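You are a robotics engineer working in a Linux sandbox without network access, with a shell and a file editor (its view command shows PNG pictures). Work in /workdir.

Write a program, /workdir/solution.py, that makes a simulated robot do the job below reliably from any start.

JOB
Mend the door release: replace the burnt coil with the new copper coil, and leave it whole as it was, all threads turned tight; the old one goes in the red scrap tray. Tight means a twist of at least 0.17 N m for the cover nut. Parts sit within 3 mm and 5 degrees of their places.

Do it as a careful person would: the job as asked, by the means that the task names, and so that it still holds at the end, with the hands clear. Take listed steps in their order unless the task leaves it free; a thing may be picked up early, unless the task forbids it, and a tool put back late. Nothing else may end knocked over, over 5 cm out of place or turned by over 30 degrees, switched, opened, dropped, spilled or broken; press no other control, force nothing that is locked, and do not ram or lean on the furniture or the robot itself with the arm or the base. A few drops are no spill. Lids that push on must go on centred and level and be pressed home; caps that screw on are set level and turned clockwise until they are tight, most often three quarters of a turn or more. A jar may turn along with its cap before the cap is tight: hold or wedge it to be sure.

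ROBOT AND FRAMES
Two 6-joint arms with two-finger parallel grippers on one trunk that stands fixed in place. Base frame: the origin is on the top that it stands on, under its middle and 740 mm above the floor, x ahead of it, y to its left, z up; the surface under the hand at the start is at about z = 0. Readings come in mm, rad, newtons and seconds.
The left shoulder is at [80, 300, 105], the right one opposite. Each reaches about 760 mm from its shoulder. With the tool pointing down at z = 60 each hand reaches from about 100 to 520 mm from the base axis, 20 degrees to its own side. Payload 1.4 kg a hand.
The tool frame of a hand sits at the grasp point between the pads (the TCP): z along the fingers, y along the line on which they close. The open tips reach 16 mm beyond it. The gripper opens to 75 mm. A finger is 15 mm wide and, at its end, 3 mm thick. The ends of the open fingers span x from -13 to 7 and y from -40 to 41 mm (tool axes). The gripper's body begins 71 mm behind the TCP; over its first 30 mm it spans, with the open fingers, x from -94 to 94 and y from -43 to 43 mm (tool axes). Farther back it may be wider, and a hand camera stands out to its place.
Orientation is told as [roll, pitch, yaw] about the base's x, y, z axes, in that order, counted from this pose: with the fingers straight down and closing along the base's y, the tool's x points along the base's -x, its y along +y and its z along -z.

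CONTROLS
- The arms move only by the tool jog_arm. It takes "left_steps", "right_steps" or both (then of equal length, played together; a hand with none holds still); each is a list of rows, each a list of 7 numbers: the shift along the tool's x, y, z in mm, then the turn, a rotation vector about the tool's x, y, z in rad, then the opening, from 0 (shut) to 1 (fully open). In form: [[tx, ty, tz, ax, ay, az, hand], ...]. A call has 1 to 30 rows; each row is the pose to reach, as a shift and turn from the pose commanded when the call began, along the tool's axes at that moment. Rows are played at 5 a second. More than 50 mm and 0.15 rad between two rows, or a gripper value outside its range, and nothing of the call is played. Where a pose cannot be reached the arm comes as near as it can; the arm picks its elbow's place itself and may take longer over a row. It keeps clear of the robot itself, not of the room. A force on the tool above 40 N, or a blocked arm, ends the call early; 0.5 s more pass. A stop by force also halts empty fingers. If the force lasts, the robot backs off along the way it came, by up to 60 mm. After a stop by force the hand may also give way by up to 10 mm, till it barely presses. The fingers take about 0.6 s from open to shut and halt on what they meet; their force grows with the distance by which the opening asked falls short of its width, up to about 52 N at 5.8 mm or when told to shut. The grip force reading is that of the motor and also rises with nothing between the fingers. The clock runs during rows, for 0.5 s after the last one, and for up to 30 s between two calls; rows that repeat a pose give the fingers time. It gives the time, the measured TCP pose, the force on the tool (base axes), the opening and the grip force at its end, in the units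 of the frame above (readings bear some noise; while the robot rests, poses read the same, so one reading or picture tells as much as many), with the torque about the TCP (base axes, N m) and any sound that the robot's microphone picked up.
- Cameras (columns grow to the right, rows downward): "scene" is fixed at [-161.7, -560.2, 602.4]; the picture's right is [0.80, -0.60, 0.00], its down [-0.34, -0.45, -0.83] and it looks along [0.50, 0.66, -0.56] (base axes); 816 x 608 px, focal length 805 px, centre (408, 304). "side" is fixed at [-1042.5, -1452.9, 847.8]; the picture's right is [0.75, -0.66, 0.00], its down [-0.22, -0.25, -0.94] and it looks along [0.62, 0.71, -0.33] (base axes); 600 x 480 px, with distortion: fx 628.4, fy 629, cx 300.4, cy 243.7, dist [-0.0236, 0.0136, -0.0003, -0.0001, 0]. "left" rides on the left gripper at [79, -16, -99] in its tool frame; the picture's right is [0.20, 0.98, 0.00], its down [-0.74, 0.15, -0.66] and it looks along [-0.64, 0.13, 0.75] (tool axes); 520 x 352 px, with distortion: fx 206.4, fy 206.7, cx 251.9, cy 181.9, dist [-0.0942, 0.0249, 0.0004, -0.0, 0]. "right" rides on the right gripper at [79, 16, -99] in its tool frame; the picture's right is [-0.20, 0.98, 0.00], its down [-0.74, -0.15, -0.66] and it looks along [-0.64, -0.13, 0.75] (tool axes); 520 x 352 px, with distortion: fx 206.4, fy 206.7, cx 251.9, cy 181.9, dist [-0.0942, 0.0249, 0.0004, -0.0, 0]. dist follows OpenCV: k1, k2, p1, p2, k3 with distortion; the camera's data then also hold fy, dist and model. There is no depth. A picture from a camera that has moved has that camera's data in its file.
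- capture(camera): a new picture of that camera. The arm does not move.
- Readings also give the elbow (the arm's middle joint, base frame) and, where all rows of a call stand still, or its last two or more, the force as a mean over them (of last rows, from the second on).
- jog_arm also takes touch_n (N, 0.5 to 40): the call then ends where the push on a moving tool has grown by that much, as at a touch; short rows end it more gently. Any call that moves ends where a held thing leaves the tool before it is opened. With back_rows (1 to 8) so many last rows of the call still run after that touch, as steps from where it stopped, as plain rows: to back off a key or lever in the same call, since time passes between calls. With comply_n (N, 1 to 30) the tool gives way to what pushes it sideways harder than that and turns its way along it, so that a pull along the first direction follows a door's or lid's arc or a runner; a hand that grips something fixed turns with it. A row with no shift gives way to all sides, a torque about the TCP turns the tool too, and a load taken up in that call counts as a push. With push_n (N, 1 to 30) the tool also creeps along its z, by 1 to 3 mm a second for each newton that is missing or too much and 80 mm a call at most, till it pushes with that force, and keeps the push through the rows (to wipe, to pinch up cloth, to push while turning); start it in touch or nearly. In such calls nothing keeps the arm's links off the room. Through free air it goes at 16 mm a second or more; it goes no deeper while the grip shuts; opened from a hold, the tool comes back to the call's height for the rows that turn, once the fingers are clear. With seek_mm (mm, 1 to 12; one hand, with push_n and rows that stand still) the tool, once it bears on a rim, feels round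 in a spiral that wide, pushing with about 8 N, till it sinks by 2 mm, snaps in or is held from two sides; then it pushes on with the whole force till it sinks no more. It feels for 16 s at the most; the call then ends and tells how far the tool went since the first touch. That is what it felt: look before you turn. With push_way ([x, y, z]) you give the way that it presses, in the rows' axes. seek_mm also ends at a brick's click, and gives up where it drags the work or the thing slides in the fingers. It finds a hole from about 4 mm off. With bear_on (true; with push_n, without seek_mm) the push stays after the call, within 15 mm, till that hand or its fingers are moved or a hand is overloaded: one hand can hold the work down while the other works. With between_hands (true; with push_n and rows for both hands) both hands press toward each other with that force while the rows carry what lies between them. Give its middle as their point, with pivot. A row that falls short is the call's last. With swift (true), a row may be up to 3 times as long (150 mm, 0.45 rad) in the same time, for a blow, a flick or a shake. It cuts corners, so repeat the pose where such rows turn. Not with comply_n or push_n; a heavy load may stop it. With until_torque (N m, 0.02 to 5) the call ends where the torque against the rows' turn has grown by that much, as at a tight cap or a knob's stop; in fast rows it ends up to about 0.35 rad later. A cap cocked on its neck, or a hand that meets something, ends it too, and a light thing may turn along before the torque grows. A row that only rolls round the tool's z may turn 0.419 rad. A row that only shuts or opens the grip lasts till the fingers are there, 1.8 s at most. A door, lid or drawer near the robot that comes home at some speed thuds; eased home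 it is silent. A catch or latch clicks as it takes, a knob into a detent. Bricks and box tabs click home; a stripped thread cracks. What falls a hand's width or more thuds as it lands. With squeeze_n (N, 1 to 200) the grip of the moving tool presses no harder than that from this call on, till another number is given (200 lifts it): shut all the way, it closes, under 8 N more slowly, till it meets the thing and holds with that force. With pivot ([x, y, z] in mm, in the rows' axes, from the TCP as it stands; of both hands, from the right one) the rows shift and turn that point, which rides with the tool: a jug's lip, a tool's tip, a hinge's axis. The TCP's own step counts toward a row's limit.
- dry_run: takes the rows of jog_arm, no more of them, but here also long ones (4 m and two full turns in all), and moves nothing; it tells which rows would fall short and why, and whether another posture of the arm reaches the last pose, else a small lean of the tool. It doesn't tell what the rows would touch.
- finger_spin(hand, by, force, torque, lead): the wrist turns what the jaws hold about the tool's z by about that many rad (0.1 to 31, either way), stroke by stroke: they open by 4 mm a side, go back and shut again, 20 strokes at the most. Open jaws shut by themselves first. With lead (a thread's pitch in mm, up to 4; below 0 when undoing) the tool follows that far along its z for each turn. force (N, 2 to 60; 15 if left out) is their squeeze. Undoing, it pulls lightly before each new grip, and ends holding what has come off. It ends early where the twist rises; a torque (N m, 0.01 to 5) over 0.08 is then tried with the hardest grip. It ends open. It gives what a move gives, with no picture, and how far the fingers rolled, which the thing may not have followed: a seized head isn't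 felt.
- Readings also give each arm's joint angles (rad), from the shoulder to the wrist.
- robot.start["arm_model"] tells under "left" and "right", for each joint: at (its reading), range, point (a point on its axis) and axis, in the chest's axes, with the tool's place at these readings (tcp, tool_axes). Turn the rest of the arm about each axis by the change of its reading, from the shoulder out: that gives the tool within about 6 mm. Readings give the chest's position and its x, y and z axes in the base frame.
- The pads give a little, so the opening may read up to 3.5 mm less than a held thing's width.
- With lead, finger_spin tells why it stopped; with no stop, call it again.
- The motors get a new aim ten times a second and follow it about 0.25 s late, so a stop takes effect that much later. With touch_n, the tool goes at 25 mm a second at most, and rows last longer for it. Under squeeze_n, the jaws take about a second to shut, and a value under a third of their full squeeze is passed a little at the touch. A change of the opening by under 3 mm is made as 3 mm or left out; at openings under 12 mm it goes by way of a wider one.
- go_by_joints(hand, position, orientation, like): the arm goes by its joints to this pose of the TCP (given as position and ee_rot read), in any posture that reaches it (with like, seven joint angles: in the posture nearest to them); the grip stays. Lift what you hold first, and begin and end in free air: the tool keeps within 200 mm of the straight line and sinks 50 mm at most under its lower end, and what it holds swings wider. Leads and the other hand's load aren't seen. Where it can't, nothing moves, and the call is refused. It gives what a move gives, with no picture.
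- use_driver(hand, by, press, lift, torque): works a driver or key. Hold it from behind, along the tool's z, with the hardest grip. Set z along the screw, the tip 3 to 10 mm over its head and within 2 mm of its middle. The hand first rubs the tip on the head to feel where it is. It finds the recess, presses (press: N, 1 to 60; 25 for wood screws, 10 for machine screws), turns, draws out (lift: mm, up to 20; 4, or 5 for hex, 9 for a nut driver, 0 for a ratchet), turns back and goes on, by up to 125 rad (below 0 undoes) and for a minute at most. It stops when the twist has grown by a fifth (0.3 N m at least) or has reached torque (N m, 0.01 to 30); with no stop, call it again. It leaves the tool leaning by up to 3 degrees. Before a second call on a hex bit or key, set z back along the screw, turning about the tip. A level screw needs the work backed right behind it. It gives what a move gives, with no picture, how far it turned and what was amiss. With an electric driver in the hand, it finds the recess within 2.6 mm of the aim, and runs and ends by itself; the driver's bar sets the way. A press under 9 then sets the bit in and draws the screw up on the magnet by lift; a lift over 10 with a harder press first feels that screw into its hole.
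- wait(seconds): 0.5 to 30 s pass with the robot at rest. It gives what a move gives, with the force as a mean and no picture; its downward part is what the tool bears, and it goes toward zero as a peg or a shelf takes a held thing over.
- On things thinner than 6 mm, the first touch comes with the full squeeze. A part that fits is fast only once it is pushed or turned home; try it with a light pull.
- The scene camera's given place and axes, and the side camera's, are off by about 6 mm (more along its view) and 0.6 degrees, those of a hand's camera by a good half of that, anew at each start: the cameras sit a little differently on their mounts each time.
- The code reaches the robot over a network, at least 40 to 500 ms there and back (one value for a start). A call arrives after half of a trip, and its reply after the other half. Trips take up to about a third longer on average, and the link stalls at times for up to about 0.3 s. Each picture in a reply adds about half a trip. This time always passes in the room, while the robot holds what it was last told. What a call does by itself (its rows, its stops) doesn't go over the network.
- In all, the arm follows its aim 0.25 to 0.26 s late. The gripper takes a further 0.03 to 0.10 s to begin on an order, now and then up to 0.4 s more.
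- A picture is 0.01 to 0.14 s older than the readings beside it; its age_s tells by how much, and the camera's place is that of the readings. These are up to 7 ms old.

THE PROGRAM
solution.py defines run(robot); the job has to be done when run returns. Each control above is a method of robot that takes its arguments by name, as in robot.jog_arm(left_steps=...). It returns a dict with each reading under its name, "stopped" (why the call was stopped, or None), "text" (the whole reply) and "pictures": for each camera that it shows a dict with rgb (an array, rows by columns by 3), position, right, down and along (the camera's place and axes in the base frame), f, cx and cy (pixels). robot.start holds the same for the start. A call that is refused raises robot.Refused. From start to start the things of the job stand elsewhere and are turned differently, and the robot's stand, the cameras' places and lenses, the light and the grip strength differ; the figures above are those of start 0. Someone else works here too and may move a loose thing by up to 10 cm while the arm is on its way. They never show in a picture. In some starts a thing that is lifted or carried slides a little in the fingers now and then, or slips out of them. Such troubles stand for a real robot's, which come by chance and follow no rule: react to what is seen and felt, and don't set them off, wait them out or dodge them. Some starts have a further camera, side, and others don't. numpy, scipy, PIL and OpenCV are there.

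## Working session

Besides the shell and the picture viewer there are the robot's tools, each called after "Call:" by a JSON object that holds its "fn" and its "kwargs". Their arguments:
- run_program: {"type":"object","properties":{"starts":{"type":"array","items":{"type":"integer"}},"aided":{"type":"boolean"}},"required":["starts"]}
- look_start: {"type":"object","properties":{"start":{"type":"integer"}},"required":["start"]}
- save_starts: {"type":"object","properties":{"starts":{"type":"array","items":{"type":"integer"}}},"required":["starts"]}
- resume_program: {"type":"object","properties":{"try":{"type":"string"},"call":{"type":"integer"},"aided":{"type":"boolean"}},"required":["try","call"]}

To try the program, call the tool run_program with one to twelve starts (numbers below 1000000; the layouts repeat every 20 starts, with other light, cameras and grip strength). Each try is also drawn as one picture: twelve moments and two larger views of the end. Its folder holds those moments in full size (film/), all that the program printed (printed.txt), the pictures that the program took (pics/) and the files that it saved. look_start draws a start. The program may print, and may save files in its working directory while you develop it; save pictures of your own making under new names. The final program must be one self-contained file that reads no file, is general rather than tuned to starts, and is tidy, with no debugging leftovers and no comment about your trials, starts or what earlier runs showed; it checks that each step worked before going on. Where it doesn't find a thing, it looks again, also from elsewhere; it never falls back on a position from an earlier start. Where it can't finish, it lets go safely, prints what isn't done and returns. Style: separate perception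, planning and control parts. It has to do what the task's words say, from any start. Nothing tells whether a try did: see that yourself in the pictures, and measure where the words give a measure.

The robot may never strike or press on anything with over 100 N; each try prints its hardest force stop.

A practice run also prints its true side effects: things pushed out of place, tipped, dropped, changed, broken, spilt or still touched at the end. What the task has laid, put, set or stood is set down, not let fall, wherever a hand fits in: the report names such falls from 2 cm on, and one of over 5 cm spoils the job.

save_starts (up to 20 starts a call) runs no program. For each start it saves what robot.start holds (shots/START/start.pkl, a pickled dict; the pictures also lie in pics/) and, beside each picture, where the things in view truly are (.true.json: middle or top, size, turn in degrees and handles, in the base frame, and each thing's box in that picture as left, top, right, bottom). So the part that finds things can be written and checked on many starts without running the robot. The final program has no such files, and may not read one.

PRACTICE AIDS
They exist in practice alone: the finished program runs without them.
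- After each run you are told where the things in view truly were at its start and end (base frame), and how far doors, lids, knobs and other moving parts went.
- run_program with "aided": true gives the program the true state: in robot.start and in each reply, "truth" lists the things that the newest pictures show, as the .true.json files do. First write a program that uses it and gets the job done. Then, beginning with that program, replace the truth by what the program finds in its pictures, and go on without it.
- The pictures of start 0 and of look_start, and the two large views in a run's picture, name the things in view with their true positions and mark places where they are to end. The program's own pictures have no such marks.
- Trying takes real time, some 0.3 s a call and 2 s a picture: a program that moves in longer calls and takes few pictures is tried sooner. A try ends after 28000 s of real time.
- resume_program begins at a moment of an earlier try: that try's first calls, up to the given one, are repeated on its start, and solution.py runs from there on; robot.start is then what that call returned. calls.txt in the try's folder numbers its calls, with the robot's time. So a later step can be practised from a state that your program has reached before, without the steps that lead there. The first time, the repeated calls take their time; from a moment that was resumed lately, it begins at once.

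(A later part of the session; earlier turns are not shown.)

```bash
cd /workdir; cat src/6_job.py
```

```text
# ------------------------------------------------------------------------------------------------
# The job
# ------------------------------------------------------------------------------------------------

TIGHT_TORQUE = 0.23
GENTLE_SQUEEZE = 15
NUDGES = ((0, 0), (0, 0), (1.3, 0), (-1.3, 0), (0, 1.3), (0, -1.3),
          (1.7, 1.7), (-1.7, -1.7), (1.7, -1.7), (-1.7, 1.7))
LOOKOUTS = ((-30, 220), (70, 220), (-30, 0), (70, 0), (-30, -220), (70, -220))


class Job:
    """The steps of the repair. Each checks its result and can be taken up again after a setback."""

    def __init__(self, robot):
        self.robot, self.world = robot, World()
        self.arms = [Arm(robot, side) for side in ('left', 'right')]
        self.active = None
        self.turns = {nut: 0.0 for nut in self.world.nuts}

    def steps(self):
        world = self.world
        return ([(f'find the release with the {arm.side} hand', self.survey, arm) for arm in self.arms]
                + [(f'find the {part.name}', self.find, part) for part in (world.tray, world.coil)]
                + [('take a cover nut off', self.remove_nut, nut) for nut in world.nuts]
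                + [(f'take the {part.name} off', self.set_aside, part)
                   for part in (world.cover, world.bar)]
                + [('put the burnt coil in the scrap tray', self.scrap, world.burnt)]
                + [(f'fit the {part.name}', self.install, part)
                   for part in (world.coil, world.bar, world.cover)]
                + [('screw a cover nut on tight', self.fasten_nut, nut) for nut in world.nuts])

    def persist(self, step, subject, attempts=6):
        for attempt in range(attempts):
            try:
                if attempt:
                    self.recover()
                return step(subject)
            except Setback as setback:
                print(f'Trying again: {setback}.')
        raise Unfinished('it went wrong too often')

    def recover(self):
        """Writes off a part that has left the hand, and lifts the hand clear."""
        arm = self.active
        part = arm.held
        if part and arm.opening < part.width - 4:
            part.believe('unknown', arm.pose @ part.pose, None, None)
            arm.held = None
        if not arm.held and arm.jaws == 0:
            arm.set_jaws(min(arm.opening + 16, 75))
        self.travel(arm, arm.pose)

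    # Moving and looking

    def use(self, arm):
        for other in self.arms:
            if other is not arm and not other.resting:
                self.rest(other)
        self.active, arm.resting = arm, False

    def rest(self, arm):
        self.active = arm
        self.travel(arm, self.own_side(arm, 270, 330, 150), 75)
        arm.resting = True

    @staticmethod
    def own_side(arm, x, y, z):
        """A level pose given in the robot's frame, with y toward the arm's own side."""
        return inverse(arm.eye.bench) @ level(x, y if arm.side == 'left' else -y, z)

    def travel(self, arm, goal, jaws=None):
        jaws = arm.jaws if jaws is None else jaws
        if arm.eye.bench_found:
            route = plan_route(self.world, arm, goal, max(jaws, arm.opening))
        else:
            route = between(arm, arm.pose, goal, 22)[1:]
        arm.follow(route, jaws)

    def look(self, arm):
        """Takes a picture and updates the hand and the things in it. Returns it with their fits."""
        picture = arm.capture()
        layers = arm.eye.observe(picture, arm.q, arm.opening, self.world)
        if layers is None:
            raise Setback(f'the {arm.side} hand does not make out the bench')
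        return picture, layers

    def survey(self, arm):
        self.use(arm)
        arm.eye.forget_bench()
        for x, y in ((265, 30), (230, 90), (290, -20)):
            self.travel(arm, self.own_side(arm, x, y, 165), 75)
            picture = arm.capture()
            if (arm.eye.calibrate(picture, arm.opening)
                    and arm.eye.find_bench(picture, arm.q, arm.opening, self.world)):
                break
        else:
            raise Unfinished('the release is not to be seen')
        for part in (self.world.tray, self.world.coil):
            if part.place == 'unknown':
                self.spot(arm, picture, part)
        for yaw in (-0.9, 0.9):
            self.travel(arm, level(0, 0, 125, arm.azimuth(np.eye(4)) + yaw))
            self.look(arm)

    def spot(self, arm, picture, part):
        """Searches one picture for a part. Returns whether it is there."""
        last = None if part.pose is None else part.pose[:2, 3]
        places = search_places(last, 150 if part is self.world.cover else np.inf)
        frame = arm.eye.search(picture, arm.q, arm.opening, self.world, part, places)
        if frame is None:
            return False
        if last is not None and abs(wrap(heading(frame) - heading(part.pose))) > np.pi / 2:
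            frame = frame @ level(yaw=np.pi)
        part.lay(frame, doubt=3)
        return True

    def find(self, part):
        """Looks from one place after another for a part whose whereabouts are unknown."""
        if part.place != 'unknown':
            return
        spots = np.array(LOOKOUTS, float)
        if part.pose is not None:
            last = part.pose[:2, 3]
            spots = [last, *spots[np.argsort(np.linalg.norm(spots - last, axis=1))]]
        for spot in spots:
            arm, frame = plan_view([arm for arm in self.arms if arm.held] or self.arms, spot)
            self.use(arm)
            self.travel(arm, frame, None if arm.held else 75)
            if self.spot(arm, self.look(arm)[0], part):
                return
        raise Unfinished(f'the {part.name} is nowhere to be seen')

    def watch(self, arm, part):
        """Looks, and makes sure that a loose part is still where it was."""
        picture, layers = self.look(arm)
        if part.place == 'loose' and layers[part].quality < GOOD_FIT:
            before, part.place = part.pose, 'unknown'
            if not self.spot(arm, picture, part) or np.linalg.norm(part.pose - before) > 6:
                raise Setback(f'the {part.name} is not where it was')
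        return picture

    def settle(self, arm, part, goal, points, tolerance):
        """Approaches `goal()` till the pictures show the hand's `points` where they belong."""
        for attempt in range(8):
            arm.approach(goal(), points().mean(0))
            self.watch(arm, part)
            miss = transform(arm.pose, points()) - transform(goal(), points())
            if (np.linalg.norm(miss[:, :2], axis=1).max() < tolerance * (1 + 0.15 * attempt)
                    and abs(miss[:, 2].mean()) < 2.2):
                return
        raise Setback(f'the {arm.side} hand does not settle at the {part.name}')

    # Taking and placing

    def pick(self, part, arm, grip):
        self.use(arm)
        self.travel(arm, part.pose @ grip, jaw_opening(part))
        self.watch(arm, part)
        pads = np.array([[-20.0, 0, 0], [20.0, 0, 0]])
        self.settle(arm, part, lambda: part.pose @ grip, lambda: pads, 2.0)
        self.shut(arm, part, part.squeeze)
        self.take_over(arm, part, inverse(arm.pose) @ part.pose)
        self.travel(arm, arm.pose)
        self.look(arm)

    def shut(self, arm, part, squeeze):
        arm.set_jaws(0, squeeze)
        if abs(arm.opening - part.width) > 3:
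            arm.set_jaws(jaw_opening(part))
            raise Setback(f'the jaws do not have the {part.name} squarely')

    @staticmethod
    def take_over(arm, part, frame):
        """Notes a part as held; the jaws have centred and squared it."""
        yaw = 0.0 if part.is_round else np.pi * np.round(heading(frame) / np.pi)
        pitch = np.arctan2(frame[0, 2], frame[2, 2])
        frame = pose(frame[:3, 3] * [1, 0, 1], rotation([0, pitch, 0]) @ rotation([0, 0, yaw]))
        spin = 0.0 if part.is_round else 1.0
        part.believe('held', frame, variance(1.5, 0.4, 0.8, 0.012, 0.02, 0.012 * spin),
                     variance(0.3, 0.05, 0.2, 0.002, 0.005, 0.002 * spin), arm)
        arm.held = part

    def fetch(self, part, targets, arms=None):
        """Gets a part into a hand that can take it to one of `targets()`, by way of the other hand
        and the board if need be. Returns that arm and the best target."""
        arms = arms or self.arms
        for _ in range(4):
            if not part.holder:
                self.find(part)
                cost, arm, grip = plan_pick(self.world, arms, part, targets())
                if cost > MOST_STRAIN:
                    _, arm, grip = plan_pick(self.world, self.arms, part)
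                self.pick(part, arm, grip)
            arm = part.holder
            cost, target = min(((grip_strain(self.world, arm, part, target, inverse(part.pose)), target)
                                for target in targets()), key=lambda option: option[0])
            if arm in arms and cost < MOST_STRAIN and self.well_held(part):
                return arm, target
            self.park(part, [other for other in arms if other is not arm or cost < MOST_STRAIN])
        raise Unfinished(f'neither hand can take the {part.name} to its place')

    @staticmethod
    def well_held(part):
        return (tilt(part.pose) < 0.07 and abs(part.pose[0, 3]) < 7
                and abs(part.pose[2, 3] + part.grip) < 5)

    def park(self, part, takers=()):
        arm = part.holder
        target = plan_parking(self.world, arm, part, takers)
        self.travel(arm, target @ inverse(part.pose))
        self.look(arm)
        self.put_down(arm, part, target)

    def put_down(self, arm, part, target):
        """Lowers the held part till it stands at `target`, lets go and sees that it is there."""
        arm.line(raised(target, 8) @ inverse(part.pose))
        arm.press(13)
        self.look(arm)
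        frame = arm.pose @ part.pose
        self.let_go(arm, part)
        part.lay(level(*frame[:2, 3], target[2, 3], heading(frame)))
        self.travel(arm, arm.pose)
        self.watch(arm, part)

    @staticmethod
    def let_go(arm, part):
        arm.set_jaws(jaw_opening(part))
        arm.held = None

    def insert(self, arm, part, target):
        """Brings the held part over its seat and pushes till it has passed the studs' ends or the
        pocket's rim, feeling about if it does not."""
        reach = min(part.size[0], STUD_Y) * (not part.is_round)
        keys = np.array([[-reach, 0, 0], [reach, 0, 0]]) + [0, 0, 38.0 * (part is self.world.cover)]
        self.travel(arm, raised(target, part.hover) @ inverse(part.pose))
        self.look(arm)
        for nudge in NUDGES:
            if not self.well_held(part):
                raise Setback(f'the {part.name} has slid in the fingers')
            hover = level(*nudge, part.hover) @ target
            self.settle(arm, part, lambda: hover @ inverse(part.pose),
                        lambda: transform(part.pose, keys), 0.8)
            arm.press(self.height(arm, part) - part.catch + 7)
            self.look(arm)
            if self.height(arm, part) < part.catch - 2:
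                return
        raise Setback(f'the {part.name} does not go in')

    @staticmethod
    def height(arm, part):
        """How far above its seat the held part is."""
        return (arm.pose @ part.pose)[2, 3] - part.seat[2, 3]

    def check_seated(self, arm, part, picture):
        """Measures a mounted part; if it stands proud or askew, it is noted so, to be fitted anew."""
        frame, quality = arm.eye.measure(picture, arm.q, arm.opening, self.world, part, part.pose,
                                         variance(1, 1, 3, 0.02, 0.03, 0.02))
        if quality < GOOD_FIT or abs(frame[2, 3] - part.seat[2, 3]) > 1.8 or tilt(frame) > 0.05:
            part.believe('mounted', frame, part.cov, part.drift)
            raise Setback(f'the {part.name} is not down on its seat')

    # Steps

    def set_aside(self, part):
        if part.place == 'mounted':
            _, arm, grip = plan_pick(self.world, self.arms, part)
            self.pick(part, arm, grip)
        if part.holder:
            self.park(part)
        self.find(part)

    def scrap(self, part):
        tray = self.world.tray

        def targets():
            self.find(tray)
            return [tray.pose @ level(z=TRAY_FLOOR, yaw=yaw) for yaw in np.arange(4) * np.pi / 2]

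        arm, target = self.fetch(part, targets)
        inside = inverse(tray.pose) @ target
        self.travel(arm, target @ inverse(part.pose))
        self.watch(arm, tray)
        self.put_down(arm, part, tray.pose @ inside)
        if (np.abs((inverse(tray.pose) @ part.pose)[:2, 3]) > tray.size[:2] - 15).any():
            raise Setback('the burnt coil is not in the tray')

    def install(self, part):
        arm, target = self.fetch(part, lambda: [part.seat @ level(yaw=turn) for turn in part.turns])
        self.insert(arm, part, target)
        for extra in (5, 10, 16):
            arm.press(self.height(arm, part) + extra)
            self.look(arm)
            if self.height(arm, part) < 1.2:
                break
        self.let_go(arm, part)
        part.mount()
        self.travel(arm, arm.pose)
        self.check_seated(arm, part, self.look(arm)[0])

    # Nuts

    def grip_nut(self, arm, nut, yaw, squeeze):
        """Turns the open hand back round a nut on its stud, centres it there and shuts it."""
        def goal():
            return level(*nut.pose[:3, 3] + [0, 0, nut.grip], yaw)

        if np.linalg.norm(arm.pose[:3, 3] - goal()[:3, 3]) > 10:
            self.travel(arm, goal(), jaw_opening(nut))
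        else:
            arm.line(goal())
        self.look(arm)
        if (np.abs(arm.pose[:3, 3] - goal()[:3, 3]) > 2.2).any():
            self.settle(arm, nut, goal, lambda: np.zeros((1, 3)), 1.6)
        self.shut(arm, nut, squeeze)

    def turn_nut(self, arm, nut, angle, step=0.1, sink=0.0, **options):
        """Turns the gripped nut, anticlockwise if positive. Returns whether a torque stopped it."""
        start, count = arm.pose, int(abs(angle) / step) + 1
        axis = nut.seat[:2, 3] if nut.holder else nut.pose[:2, 3]
        stopped = arm.follow([level(*axis, start[2, 3] - sink + PITCH * part / (2 * np.pi),
                                    heading(start) + part)
                              for part in np.linspace(0, angle, count + 1)[1:]], **options)
        turned = (angle + wrap(heading(arm.pose) - heading(start) - angle)) / (2 * np.pi)
        self.turns[nut] += turned
        if not nut.holder:
            nut.pose = raised(nut.pose, PITCH * turned)
        return stopped

    @staticmethod
    def comes_away(arm):
        """Pulls lightly on the gripped nut. Returns whether it is off its thread."""
        start = arm.pose
        arm.line(raised(start, 9), 5)
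        return arm.pose[2, 3] - start[2, 3] > 5

    def remove_nut(self, nut):
        if nut.place == 'mounted':
            arm, low, high = plan_turning(self.arms, nut)
            self.use(arm)
            while not nut.holder:
                if self.turns[nut] > 14:
                    raise Unfinished('a cover nut does not come off')
                self.grip_nut(arm, nut, low, nut.squeeze)
                in_hand = inverse(arm.pose) @ nut.pose
                self.turn_nut(arm, nut, high - low)
                if self.turns[nut] > 4 and self.comes_away(arm):
                    self.take_over(arm, nut, level(z=in_hand[2, 3]))
                else:
                    arm.set_jaws(jaw_opening(nut))
        self.set_aside(nut)

    def start_nut(self, arm, nut, low):
        """Sets a nut on its stud and turns it till its thread holds."""
        arm, target = self.fetch(nut, lambda: [nut.seat @ level(yaw=turn) for turn in nut.turns], [arm])
        self.insert(arm, nut, target)
        height, before = self.height(arm, nut), self.turns[nut]
        room = (heading(arm.pose) - low) % (2 * np.pi)
        self.turn_nut(arm, nut, -room, sink=4)
        if self.comes_away(arm):
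            self.turns[nut] = before
            raise Setback('the nut has not caught its thread')
        self.let_go(arm, nut)
        nut.mount(height)

    def fasten_nut(self, nut):
        arm, low, high = plan_turning(self.arms, nut)
        if nut.place != 'mounted':
            self.start_nut(arm, nut, low)
        self.use(arm)
        while self.turns[nut] > 0:
            self.grip_nut(arm, nut, high, GENTLE_SQUEEZE)
            self.turn_nut(arm, nut, -min(high - low, 2 * np.pi * self.turns[nut] + 0.3))
            arm.set_jaws(jaw_opening(nut))
        span, stops = min(high - low, 1.3), 0
        for _ in range(20):
            self.grip_nut(arm, nut, (low + high + span) / 2, nut.squeeze)
            stopped = self.turn_nut(arm, nut, -span, 0.05, until_torque=TIGHT_TORQUE)
            arm.set_jaws(jaw_opening(nut))
            stops = stops + 1 if stopped else 0
            if stops == 2:
                break
        else:
            raise Unfinished('a cover nut does not get tight')
        self.travel(arm, arm.pose)
        self.check_seated(arm, nut, self.look(arm)[0])

    def withdraw(self):
        """Sets down what a hand still holds and takes both hands away."""
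        for arm in self.arms:
            for _ in range(3):
                try:
                    if not arm.resting:
                        self.active = arm
                        self.recover()
                        if arm.held:
                            self.park(arm.held)
                        self.rest(arm)
                except (Setback, Unfinished, self.robot.Refused) as trouble:
                    print(f'While withdrawing: {trouble}.')


def run(robot):
    job = Job(robot)
    steps = job.steps()
    for number, (name, step, subject) in enumerate(steps):
        try:
            job.persist(step, subject)
        except (Unfinished, robot.Refused) as trouble:
            print(f'Stopped: {trouble}. Not done: ' + '; '.join(left[0] for left in steps[number:]))
            break
        print(f'Done: {name}.')
    job.withdraw()
```

```bash
cd /workdir; cat dev/wrap.py; cat build.sh; cat dev/tr.sh; cat dev/show.py; cat solution.py; ls; ls runs 2>/dev/null | tail
```

```text
import sys,os,pickle,copy,time,traceback
sys.path.insert(0,'/workdir/dev')
import importlib, numpy as np, cv2
core=importlib.import_module(os.environ.get('CORE','core'))
np.set_printoptions(precision=2,suppress=True,linewidth=220)
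KEY=['nutA','nutB','cover','bar','burnt','coil','tray']
TN={'cover nut':'nut','release cover':'cover','copper coil':'coil','burnt coil':'burnt','red scrap tray':'tray'}
class S: n=0; out=None; truth=None; origin=None; looks=0; job=None; t=0
def say(*a):
    if S.out: print('[%d]'%S.n,*a,file=S.out,flush=True)
def f(v,k=1): return '('+' '.join('%.*f'%(k,x) for x in v)+')'
def pf(T):
    y=core.heading(T); l=core.rotation_vector(core.rotation([0,0,-y])@T[:3,:3])
    return f(T[:3,3])+f(np.degrees([l[0],l[1],y]))
class Proxy:
    def __init__(s,r): s.r=r; s.start=r.start; s.Refused=r.Refused; s.note(r.start)
    def note(s,d):
        if 'truth' in d:
            S.truth=[t for t in d['truth'] if 'centre' in t and 'size' in t]
            for t in S.truth:
                if t['name']=='repair board' and S.origin is None: S.origin=np.array([t['centre'][0]-20,t['centre'][1]+10,0])
    def __getattr__(s,name):
        def call(**kw):
            S.n+=1
            try: d=getattr(s.r,name)(**kw)
            except s.Refused as e: S.n-=1; say('REFUSED',name,e); raise
            s.note(d)
            if name=='capture': S.shot=d['pictures'][kw['camera']]
            else:
                side='left' if 'left_steps' in kw or kw.get('hand')=='left' else 'right'
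                extra=[l for l in d['text'].split('\n') if not l.startswith(('left_','right_','chest','time_s','left joints','right joints','stops so far'))]
                rows=kw.get(side+'_steps',[]); S.t=d.get('time_s')
                say('   ',name,side,len(rows),{k:v for k,v in kw.items() if not k.endswith('steps')} or '','t',S.t,'w',d.get(side+'_grip_width'),'F',d.get(side+'_contact_force'),'Mz',d.get(side+'_ft_torque',[0]*3)[2],extra or '')
            return d
        return call
def states(w): return [(p.place,None if p.pose is None else p.pose.copy(),p.cov,p.drift) for p in w.parts]
def truth_of(key,est):
    if not S.truth or S.origin is None: return None
    c=[t for t in S.truth if TN.get(t['name'],'bar' if ('bar' in t['name'] or 'retain' in t['name']) else None)==key.rstrip('AB')]
    if not c: return None
    return min(c,key=lambda t:np.linalg.norm(np.array(t['centre'])-S.origin-est))
def mid(p,T): return core.transform(T,[0,0,{'cover nut':8,'retainer bar':5}.get(p.name,p.size[2]/2)])
def install():
    E=core.Eye; obs=E.observe
    def observe(s,picture,q,opening,world):
        snap=dict(eye=copy.deepcopy(s),states=states(world),q=q,opening=opening,shot={k:v for k,v in S.shot.items() if k!='rgb'},png=cv2.imencode('.png',S.shot['rgb'])[1],truth=S.truth,origin=S.origin)
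        pickle.dump(snap,open('look_%04d.pkl'%S.n,'wb')); before=s.hand(q); t0=time.time(); S.looks+=1
        L=obs(s,picture,q,opening,world)
        if L is None: say('LOOK FAILED',pf(before)); return L
        H=s.hand(q); txt=''
        for k,p in zip(KEY,world.parts):
            if p in L and L[p].sought>3:
                txt+=' %s:%.2f/%d'%(k,L[p].quality,L[p].sought)
                T=H@p.pose if p.place=='held' else p.pose; t=truth_of(k,mid(p,T))
                if p.place=='held': txt+='HELD'+pf(p.pose)+'at'+pf(T)
                if t:
                    e=mid(p,T)-(np.array(t['centre'])-S.origin)
                    if np.abs(e).max()>1.3 or p.place=='held': txt+='err'+f(e)+('tilt%s'%t['tilt'] if t['tilt'] else '')
        say('look',pf(H),'jump',f(H[:3,3]-before[:3,3]),'bench:%.2f/%d'%(L['bench'].quality,L['bench'].sought)+txt,'%.1fs'%(time.time()-t0))
        return L
    E.observe=observe
    def traced(cls,name):
        fn=getattr(cls,name)
        def g(*a,**k):
            def nm(x):
                if isinstance(x,core.Part): return KEY[S.job.world.parts.index(x)]
                if isinstance(x,core.Arm): return x.side
                if isinstance(x,np.ndarray) and x.shape==(4,4): return pf(x)
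                if isinstance(x,(float,int,bool,np.bool_)): return '%.2f'%x
                if isinstance(x,tuple): return '<'+' '.join(nm(y) for y in x)+'>'
                return ''
            say('>',name,*[nm(x) for x in a])
            try: r=fn(*a,**k)
            except (core.Setback,core.Unfinished) as e: say('<',name,'RAISED',e); raise
            if r is not None: say('<',name,nm(r))
            return r
        setattr(cls,name,staticmethod(g) if isinstance(cls,type) and isinstance(cls.__dict__[name],staticmethod) else g)
    for n in 'survey spot find travel settle pick park put_down insert check_seated turn_nut comes_away start_nut recover rest'.split():
        if hasattr(core.Job,n): traced(core.Job,n)
    for n in 'plan_pick plan_parking plan_turning'.split(): traced(core,n)
    tr=core.Arm._track
    def track(s,path,*a,**k):
        q0=s.q.copy(); r=tr(s,path,*a,**k); P=np.array([q0]+list(path)); run=[]
        for j in range(6):
            d=np.diff(P[:,j])[::-1]; d=d[np.abs(d)>1e-4]
            if not len(d): run.append(0); continue
            n=np.argmax(np.r_[np.sign(d)!=np.sign(d[0]),True]); run.append(d[:n].sum())
        cmd=s.chain.solve(s.command,s.q,slack=.1); e=s.eye.hand(s.q)[:3,3]-s.eye.hand(path[-1])[:3,3]
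        say('    track',s.side,'run',f(np.array(run)*1e3,0),'err',f((s.q-path[-1])*1e3,0),'lag',f((cmd-s.q)*1e3,0),'mm',f(e))
        pickle.dump((S.n,s.side,P,s.q.copy(),cmd,bool(s.held),s.jaws),open('track.pkl','ab'))
        return r
    core.Arm._track=track
    traced(core.Arm,'press'); traced(core.Arm,'approach'); traced(E,'measure'); traced(E,'calibrate')
def checkpoint(job,i):
    r=job.robot; job.robot=None
    for a in job.arms: a.robot=None
    pickle.dump((job,S.n,S.origin),open('ck_%02d.pkl'%i,'wb')); say('CHECKPOINT step',i,'call',S.n)
    job.robot=r
    for a in job.arms: a.robot=r
def load(path):
    job,n,o=pickle.load(open(path,'rb')); w=core.World(); job.world.bench=w.bench
    for p,q in zip(job.world.parts,w.parts):
        for k,v in q.__dict__.items():
            if k not in ('pose','cov','drift','place','holder') and (k in ('solids','grip','hover','catch','size','squeeze','width') or not hasattr(p,k)): setattr(p,k,v)
    return job,n,o
def run(robot,resume=None,first=0,upto=99,after=None):
    S.out=open('trace.txt','w'); install(); robot=Proxy(robot); t0=time.time()
    if resume:
        job,S.n,S.origin=load('/workdir/runs/%s/ck_%02d.pkl'%(resume,first)); job.robot=robot
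        for a in job.arms: a.robot=robot
    else: job=core.Job(robot)
    S.job=job; steps=job.steps(); ok=True
    try:
        for i,(name,step,subject) in enumerate(steps):
            if i<first: continue
            checkpoint(job,i)
            if i>=upto: break
            say('STEP',i,name)
            try: job.persist(step,subject)
            except (core.Unfinished,robot.Refused) as e:
                print('STOPPED at step',i,name,e); ok=False; break
        if after: after(job,robot)
        if upto==99 or not ok: job.withdraw()
    except Exception:
        traceback.print_exc(); ok=False; say(traceback.format_exc())
    for a in job.arms: say(a.side,'offset',f(a.eye.offset*1e3,0),'bench',pf(a.eye.bench),'origin',S.origin,'lead',f(a.lead[0]*1e3,0),f(a.lead[1]*1e3,0))
    print('OK' if ok else 'FAILED','calls',S.n,'looks',S.looks,'t',S.t,'real %.0f'%(time.time()-t0))
def replay(path):
    s=pickle.load(open(path,'rb')); w=core.World()
    for p,st in zip(w.parts,s['states']): p.place,p.pose,p.cov,p.drift=st
    shot=dict(s['shot'],rgb=cv2.imdecode(s['png'],1)); S.truth,S.origin=s['truth'],s['origin']
    return s['eye'],core.Picture(shot),s['q'],s['opening'],w
def draw(pic,layers,k=2,crop=None,gain=1.2):
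    im=cv2.resize((pic.rgb*gain).clip(0,255).astype(np.uint8)[:,:,::-1],None,fx=k,fy=k,interpolation=cv2.INTER_CUBIC)
    for l in layers:
        e=l.edges
        if e is None or not len(e): continue
        uv=pic.pixels(core.transform(l.pose,e.points)); o,st=e.match(pic,2); m=o-((uv-e.pixels)*e.across).sum(1)[:,None]; ok=(st*(np.abs(m)<1)).max(1)
        for p,g,pale in zip(uv,ok,e.pale):
            cv2.circle(im,tuple(int(v) for v in np.round(((p+.5)*k-.5)*16)),14,((255,200,0) if pale else (0,255,0)) if g>.3 else (0,0,255),-1,cv2.LINE_AA,4)
    return im if crop is None else im[crop[1]*k:crop[3]*k,crop[0]*k:crop[2]*k]
#!/bin/bash
cd /workdir; cat src/[1-6]_*.py > dev/core.py; python -c "import sys; sys.path.insert(0,'dev'); import core"
#!/bin/bash
# tr.sh RUN from to [filter-regex-to-drop]
awk -v a=$2 -v b=$3 '{n=substr($1,2,length($1)-2)+0; if(n>=a&&n<=b) print}' /workdir/runs/$1/trace.txt | grep -v "> travel\|> approach\|> find\|> plan_\|> measure" | grep -vE "${4:-NOTHING}" | sed -E 's/bench:/b:/; s/ +jog_arm//; s/ +track (left|right)//; s/; the commanded pose is now the measured one//; s/ t [0-9.]+ w/ w/; s/ [0-9.]+s$//' | cut -c1-${W:-210}
# python dev/show.py RUN n1,n2 cols k [crop]  -> dev/a.png ; refits with current core
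import sys; sys.path.insert(0,'/workdir/dev')
from wrap import *
ims=[]
for item in sys.argv[2].split(','):
    run,n=item.split('@') if '@' in item else (sys.argv[1],item)
    eye,pic,q,w,world=replay('/workdir/runs/%s/look_%04d.pkl'%(run,int(n))); b=eye.hand(q)
    L=eye.observe(pic,q,w,world); ok=L is not None
    if not ok: L=eye._fit(pic,q,w,world,1)[0]
    print(item,ok,pf(eye.hand(q)),'jump',f(eye.hand(q)[:3,3]-b[:3,3]),*['%s:%.2f/%d'%(k,L[p].quality,L[p].sought)+(pf(p.pose) if k!='bench' and p.place=='held' else '') for k,p in zip(['bench']+KEY,['bench']+world.parts) if p in L and L[p].sought>2])
    ims.append(draw(pic,L.values(),int(sys.argv[4]),eval(sys.argv[5]) if len(sys.argv)>5 else None))
c=int(sys.argv[3])
while len(ims)%c: ims.append(ims[0]*0)
cv2.imwrite('/workdir/dev/a.png',np.vstack([np.hstack(ims[i:i+c]) for i in range(0,len(ims),c)]))
import sys; sys.path.insert(0,'/workdir/dev')
import wrap
def run(robot): wrap.run(robot)
build.sh
dev
pics
runs
shots
solution.py
src
start0
013_start4
014_start4
015_start4
016_start4
017_start4
018_start4
019_start4
020_start4
021_start0
022_start0
```

```bash
cd /workdir; W=200 dev/tr.sh 022_start0 431 560 "NOTHING" | head -150
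```

```text
[431] look (1.1 -1.3 95.7)(1.8 -1.6 -90.0) jump (0.9 -0.5 -1.7) b:0.79/161 nutB:0.87/29 cover:0.86/72
[431] > check_seated  left cover 
[431] < measure <(0.7 0.3 20.3)(-0.5 0.2 -89.7) 0.86>
[431] CHECKPOINT step 12 call 431
[431] STEP 12 screw a cover nut on tight
[431] < plan_turning <left -2.88 1.22>
[431] > start_nut  left nutA -2.88
[431] < plan_pick <0.22 left (0.0 0.0 19.5)(0.0 0.0 -30.0)>
[431] > pick  nutA left (0.0 0.0 19.5)(0.0 0.0 -30.0)
[432] left 28  w 44.7 F [5.9, -5.1, 1.6] Mz -0.06 
[432] run (-417 -333 421 -157 -19 1897) err (-1 -16 -1 5 3 3) lag (-8 -27 18 -26 -17 16) mm (-0.1 0.8 4.9)
[433] look (-1.8 101.5 90.8)(-0.9 -0.3 42.8) jump (-0.9 -1.4 1.9) b:0.90/132 nutA:0.88/34 nutB:0.89/42 cover:0.93/47
[433] > settle  left nutA   2.00
[434] left 12  w 44.7 F [-0.8, -1.1, 3.5] Mz 0.11 
[434] run (-12 76 164 -224 -20 -20) err (1 2 -3 7 6 1) lag (-10 21 19 -28 -20 -18) mm (-0.5 0.9 0.0)
[435] look (-0.4 102.7 29.2)(0.3 -0.3 42.7) jump (1.0 0.1 1.7) b:0.73/81 nutA:0.90/36 cover:0.84/43
[436] left 4 {'squeeze_n': 200} w 22.1 F [1.4, -1.0, -0.2] Mz -0.03 
[437] left 6  w 22.1 F [-1.3, 1.3, -5.5] Mz -0.03 
[437] run (0 -17 -37 54 0 0) err (2 -19 -1 5 2 1) lag (-2 -23 -20 17 -2 -1) mm (-0.0 -0.3 5.9)
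[438] look (0.2 102.4 48.4)(-0.5 -0.8 42.7) jump (1.2 0.5 -1.6) b:0.76/90 nutA:0.80/17HELD(-0.6 0.0 -22.2)(-0.0 0.4 0.0)at(0.1 102.0 26.2)(-0.5 -0.4 42.7)err(-0.0 1.0 -0.8)tilt1 nutB:0.74/23 cover:0.9
[438] > insert  left nutA (0.0 32.0 62.0)(0.0 0.0 -90.0)
[439] left 28  w 22.1 F [-5.7, 7.6, -3.5] Mz 0.15 
[439] run (362 -2 3 -0 -16 -1954) err (-1 5 -9 4 -1 -1) lag (6 17 -12 18 -16 -17) mm (0.6 -0.7 0.3)
[440] look (2.1 32.9 108.8)(0.0 -0.2 -90.0) jump (1.5 2.1 0.3) b:0.85/143 nutA:0.72/16HELD(-0.6 0.0 -22.2)(-0.1 0.3 0.0)at(2.1 33.4 86.6)(-0.0 0.1 -90.0)err(0.1 0.4 -0.4) nutB:0.91/31 cover:0.77/54
[440] > settle  left nutA   0.80
[441] left 8  w 22.1 F [5.4, -10.6, 2.5] Mz 0.07 
[441] run (-12 -20 63 -61 -20 -20) err (-1 -5 -5 3 2 -3) lag (-9 -38 23 -27 -19 -15) mm (0.9 -0.1 2.8)
[442] look (-2.1 30.8 99.4)(-0.0 -0.3 -90.5) jump (-2.9 -0.7 -1.2) b:0.85/141 nutA:0.72/15HELD(-0.6 -0.0 -22.3)(-0.1 0.3 0.0)at(-2.1 31.2 77.1)(-0.1 -0.0 -90.5)err(-0.1 0.3 -0.9) nutB:0.90/32 cover:0.
[443] left 9  w 22.1 F [7.1, -10.4, 2.9] Mz 0.09 
[443] run (-12 -20 63 -61 -20 -20) err (1 1 -9 7 1 -2) lag (-10 -41 29 -32 -19 -14) mm (0.2 -0.7 1.9)
[444] look (0.0 30.7 99.4)(0.2 -0.3 -90.2) jump (-0.1 -0.2 -0.2) b:0.85/140 nutA:0.75/15HELD(-0.6 -0.0 -22.3)(-0.1 0.2 0.0)at(0.1 31.1 77.2)(0.1 -0.1 -90.2)err(0.1 0.1 -0.8) nutB:0.92/32 cover:0.73/53
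[444] > press left 12.16
[445] left 7  w 22.1 F [6.4, -9.4, 4.0] Mz 0.11 
[446] look (-0.0 31.1 89.4)(0.2 -0.4 -90.2) jump (0.3 -0.1 0.1) b:0.87/138 nutA:0.79/17HELD(-0.6 -0.0 -22.3)(-0.1 0.1 0.0)at(0.0 31.5 67.1)(0.1 -0.3 -90.2)err(0.0 -0.4 -0.9) nutB:0.92/33 cover:0.63/49
[446] > turn_nut  left nutA -1.31
[447] left 16  w 22.1 F [2.0, -7.8, 3.0] Mz 0.11 
[447] run (-10 -202 298 -90 2 -1277) err (1 -13 4 3 -0 10) lag (-11 -28 21 -32 20 -25) mm (-1.5 1.3 3.3)
[447] < turn_nut 0.00
[447] > comes_away left
[448] left 4  w 22.1 F [-2.8, 2.1, -13.5] Mz 0.04 
[448] run (0 -3 -31 35 0 0) err (1 3 25 -23 -5 -1) lag (-1 -44 -46 45 5 1) mm (-1.6 -0.1 -7.5)
[448] < comes_away 0.00
[449] left 4  w 44.1 F [-1.5, 1.4, -0.8] Mz 0.01 
[450] left 26  w 44.1 F [8.3, -8.8, 2.9] Mz -0.06 
[451] left 18  w 44.1 F [8.0, -5.5, 2.1] Mz -0.1 
[451] run (6 -235 340 -102 -1 3865) err (5 -13 8 -3 11 8) lag (0 -28 17 -26 9 11) mm (-0.8 0.8 1.9)
[452] look (0.9 32.5 89.5)(-0.7 -0.1 70.3) jump (1.7 -0.3 1.0) b:0.93/68 nutA:0.86/36 nutB:0.88/35 cover:0.81/45
[452] > settle  left nutA   1.60
[453] left 9  w 44.1 F [0.0, -2.2, 3.8] Mz 0.08 
[453] run (-12 20 53 -58 -20 -20) err (0 1 9 -5 -0 1) lag (-10 21 16 -23 -18 -16) mm (-1.0 0.5 -2.6)
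[454] look (-1.9 31.5 85.8)(-0.0 -0.1 69.6) jump (-0.7 -1.2 1.6) b:0.87/73 nutA:0.88/36 nutB:0.87/35 cover:0.84/47
[455] left 9  w 44.1 F [-1.7, -2.0, 3.8] Mz 0.11 
[455] run (-12 20 53 -58 -20 -20) err (0 2 3 -3 -3 1) lag (-10 20 17 -23 -16 -16) mm (-0.4 -0.3 -1.3)
[456] look (-0.9 32.4 85.8)(0.2 0.0 69.8) jump (-0.3 0.3 0.1) b:0.93/68 nutA:0.86/36 nutB:0.87/35 cover:0.84/46
[457] left 4 {'squeeze_n': 15} w 22.7 F [0.7, 0.0, 1.0] Mz -0.02 
[457] > turn_nut  left nutA -4.10
[458] left 25  w 22.7 F [7.7, -7.3, 2.1] Mz 0.08 
[459] left 18  w 22.7 F [5.2, -6.4, 1.6] Mz 0.12 
[459] run (-11 -258 366 -108 -2 -3878) err (-5 -6 -1 -3 -16 12) lag (-5 -35 20 -21 -1 -28) mm (-0.2 -0.6 1.6)
[459] < turn_nut 0.00
[460] left 4  w 43.7 F [1.8, -1.1, 0.1] Mz -0.03 
[461] left 25  w 43.7 F [6.7, -8.2, 2.7] Mz -0.09 
[462] left 18  w 43.7 F [7.4, -5.4, 2.5] Mz -0.08 
[462] run (5 -235 335 -94 -6 3865) err (2 -11 -2 1 -2 0) lag (3 -29 21 -26 -15 19) mm (-0.5 -1.2 4.6)
[463] look (0.5 32.6 89.2)(-0.5 0.2 69.8) jump (1.1 1.3 -1.6) b:0.93/69 nutA:0.87/36 nutB:0.90/35 cover:0.82/47
[463] > settle  left nutA   1.60
[464] left 9  w 43.7 F [0.0, -1.1, 4.1] Mz 0.11 
[464] run (-12 20 53 -58 -20 -20) err (1 -0 -2 4 0 4) lag (-11 21 21 -28 -17 -20) mm (-0.2 -0.2 0.7)
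[465] look (-1.4 30.9 88.4)(-0.1 0.1 69.7) jump (-1.0 -1.5 1.6) b:0.85/75 nutA:0.87/36 nutB:0.87/35 cover:0.85/50
[466] left 9  w 43.7 F [-1.3, -0.9, 3.5] Mz 0.09 
[466] run (-12 20 53 -58 -20 -20) err (-0 -5 6 -3 1 -1) lag (-10 26 14 -23 -18 -17) mm (-0.5 0.8 0.0)
[467] look (-0.7 33.2 86.1)(-0.1 -0.0 69.7) jump (-0.0 -0.2 0.0) b:0.93/68 nutA:0.86/36 nutB:0.87/35 cover:0.82/45
[468] left 4 {'squeeze_n': 15} w 22.5 F [1.7, -2.1, -0.2] Mz 0.0 
[468] > turn_nut  left nutA -4.10
[469] left 25  w 22.5 F [6.7, -6.7, 2.8] Mz 0.1 
[470] left 18  w 22.5 F [3.8, -7.0, 1.6] Mz 0.14 
[470] run (-11 -258 366 -108 -4 -3876) err (-3 -3 -4 -1 -17 13) lag (-8 -38 20 -24 -1 -31) mm (-0.9 -1.4 1.2)
[470] < turn_nut 0.00
[471] left 4  w 43.5 F [-0.6, 0.9, -1.4] Mz 0.02 
[472] left 25  w 43.5 F [7.7, -8.1, 3.1] Mz -0.1 
[473] left 18  w 43.5 F [7.9, -5.6, 2.1] Mz -0.06 
[473] run (5 -234 336 -96 -6 3865) err (3 -9 -1 -2 -1 2) lag (2 -31 18 -23 -16 17) mm (-0.2 -1.5 3.5)
[474] look (0.8 32.9 87.1)(-0.4 0.2 70.0) jump (1.1 1.7 -1.7) b:0.94/67 nutA:0.87/36 nutB:0.89/35 cover:0.84/46
[475] left 4 {'squeeze_n': 15} w 22.3 F [0.0, 1.2, -0.6] Mz -0.02 
[475] > turn_nut  left nutA -4.10
[476] left 25  w 22.3 F [7.3, -8.6, 3.4] Mz 0.13 
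[477] left 18  w 22.3 F [3.1, -6.2, 0.0] Mz 0.11 
[477] run (-10 -257 364 -108 1 -3869) err (-3 -8 4 -5 -6 11) lag (-7 -33 13 -20 6 -29) mm (0.1 0.4 1.5)
[477] < turn_nut 0.00
[478] left 4  w 43.3 F [0.4, -0.2, 0.0] Mz 0.01 
[479] left 26  w 43.3 F [8.6, -8.3, 2.7] Mz -0.09 
[480] left 18  w 43.3 F [8.2, -4.0, 3.0] Mz -0.07 
[480] run (6 -238 343 -103 -3 3856) err (-0 -7 -7 6 1 6) lag (5 -34 24 -30 -18 13) mm (0.9 -0.4 4.1)
[481] look (0.9 32.8 88.9)(-0.5 0.0 70.0) jump (0.2 0.5 0.2) b:0.93/68 nutA:0.85/36 nutB:0.90/35 cover:0.79/45
[481] > settle  left nutA   1.60
[482] left 9  w 43.3 F [-1.7, -0.6, 3.6] Mz 0.09 
[482] run (-12 20 52 -58 -20 -20) err (-3 2 3 -4 -2 0) lag (-8 21 14 -20 -16 -18) mm (0.7 0.3 -1.4)
[483] look (-0.8 30.9 84.7)(-0.1 0.3 69.7) jump (-1.3 -2.1 1.6) b:0.93/72 nutA:0.88/36 nutB:0.88/35 cover:0.89/49
[484] left 9  w 43.3 F [-0.3, -1.3, 4.0] Mz 0.11 
[484] run (-12 20 52 -58 -20 -20) err (-2 -1 -3 4 1 -2) lag (-7 23 19 -27 -17 -16) mm (0.5 0.7 1.1)
[485] look (0.3 33.4 85.7)(-0.0 -0.1 69.8) jump (-0.0 -0.1 -0.0) b:0.93/64 nutA:0.89/36 nutB:0.87/35 cover:0.88/44
[486] left 4 {'squeeze_n': 15} w 22.3 F [-0.8, -0.5, -0.3] Mz 0.04 
[486] > turn_nut  left nutA -4.10
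[487] left 25  w 22.3 F [8.3, -8.6, 3.5] Mz 0.1 
[488] left 18  w 22.3 F [5.1, -8.0, 1.6] Mz 0.13 
[488] run (-10 -257 365 -108 -3 -3873) err (-3 -4 -3 0 -20 13) lag (-5 -37 20 -25 3 -30) mm (-1.4 -1.4 1.5)
[488] < turn_nut 0.00
[489] left 4  w 43.3 F [0.0, 0.0, 0.2] Mz 0.03 
[490] left 25  w 43.3 F [7.0, -8.5, 2.0] Mz -0.11 
[491] left 18  w 43.3 F [6.2, -4.4, 1.5] Mz -0.09 
[491] run (5 -231 334 -95 -7 3858) err (5 -10 -2 3 -2 3) lag (0 -31 19 -28 -15 16) mm (-1.3 -1.4 4.0)
[492] look (-0.6 32.6 86.3)(-0.3 0.1 69.7) jump (0.8 1.2 -1.6) b:0.94/69 nutA:0.84/36 nutB:0.88/35 cover:0.85/45
[492] > settle  left nutA   1.60
[493] left 9  w 43.3 F [-1.9, -0.8, 3.6] Mz 0.11 
[493] run (-12 20 52 -58 -20 -20) err (-0 1 -0 0 1 -0) lag (-7 22 17 -25 -18 -17) mm (0.2 0.3 -0.3)
[494] look (-0.7 32.0 85.2)(-0.2 0.0 69.7) jump (-0.9 -1.1 1.7) b:0.93/69 nutA:0.86/36 nutB:0.88/35 cover:0.88/46
[495] left 4 {'squeeze_n': 15} w 22.5 F [-0.5, 0.0, -0.1] Mz -0.01 
[495] > turn_nut  left nutA -4.10
[496] left 25  w 22.3 F [8.5, -9.5, 1.8] Mz 0.11 
[497] left 18  w 22.3 F [4.9, -6.2, 1.5] Mz 0.13 
[497] run (-11 -257 365 -108 -3 -3878) err (-3 -9 5 -10 -13 12) lag (-5 -32 12 -14 -5 -29) mm (-0.3 -1.1 1.3)
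[497] < turn_nut 0.00
[498] left 4  w 43.3 F [-2.0, 3.2, -1.4] Mz 0.0 
[499] left 25  w 43.3 F [7.4, -7.9, 2.4] Mz -0.12 
[500] left 18  w 43.3 F [6.9, -5.8, 2.1] Mz -0.07 
[500] run (5 -237 343 -103 -6 3860) err (5 -10 -1 2 -4 2) lag (0 -31 19 -26 -14 17) mm (-1.4 -1.9 3.9)
[501] look (-0.5 31.8 85.4)(-0.4 0.2 69.7) jump (1.0 0.9 -1.7) b:0.92/70 nutA:0.86/36 nutB:0.85/35 cover:0.88/47
[501] > settle  left nutA   1.60
[502] left 9  w 43.3 F [-2.1, -0.4, 3.6] Mz 0.11 
[502] run (-12 20 52 -58 -20 -20) err (1 2 1 -1 1 -0) lag (-9 21 16 -24 -18 -17) mm (-0.3 -0.1 -0.9)
[503] look (-1.3 31.5 83.7)(0.0 0.1 69.6) jump (-0.9 -1.3 1.4) b:0.93/71 nutA:0.87/36err(-0.1 0.8 -1.3) nutB:0.86/35 cover:0.89/48
[504] left 9  w 43.3 F [-0.7, -0.1, 3.8] Mz 0.1 
[504] run (-12 20 52 -58 -20 -20) err (5 1 -7 4 4 6) lag (-13 20 24 -29 -22 -22) mm (0.1 -1.2 1.1)
[505] look (0.1 31.9 84.5)(-0.2 -0.3 69.8) jump (0.0 0.4 0.2) b:0.93/68 nutA:0.87/36err(-0.0 0.8 -1.3) nutB:0.86/35 cover:0.86/46
[506] left 4 {'squeeze_n': 15} w 22.7 F [-1.5, 1.9, 0.6] Mz 0.02 
[506] > turn_nut  left nutA -4.10
[507] left 25  w 22.7 F [6.2, -6.3, 1.7] Mz 0.14 
[508] left 18  w 22.7 F [4.6, -6.5, 2.5] Mz 0.1 
[508] run (-11 -257 365 -108 -8 -3881) err (-6 -10 5 -9 -18 6) lag (-4 -31 16 -17 -2 -25) mm (-0.1 -1.0 1.7)
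[508] < turn_nut 0.00
[509] left 4  w 43.7 F [-0.3, 0.7, -0.5] Mz 0.01 
[510] left 25  w 43.7 F [7.9, -8.6, 3.3] Mz -0.08 
[511] left 18  w 43.7 F [7.4, -4.6, 2.6] Mz -0.09 
[511] run (5 -234 339 -100 -9 3870) err (5 -6 -5 5 -3 4) lag (0 -35 25 -31 -17 15) mm (-1.1 -1.9 3.4)
[512] look (0.0 32.3 84.1)(-0.1 0.2 69.9) jump (1.1 1.4 -1.8) b:0.93/67 nutA:0.87/36 nutB:0.86/35 cover:0.88/45
[513] left 4 {'squeeze_n': 15} w 22.7 F [-1.9, 2.6, -0.6] Mz 0.0 
[513] > turn_nut  left nutA -4.10
[514] left 25  w 22.7 F [7.9, -9.5, 3.2] Mz 0.11 
[515] left 18  w 22.7 F [3.6, -6.8, 0.7] Mz 0.12 
[515] run (-10 -256 363 -108 3 -3871) err (-1 -7 4 -6 6 9) lag (-10 -34 16 -20 14 -28) mm (1.2 0.8 1.8)
```

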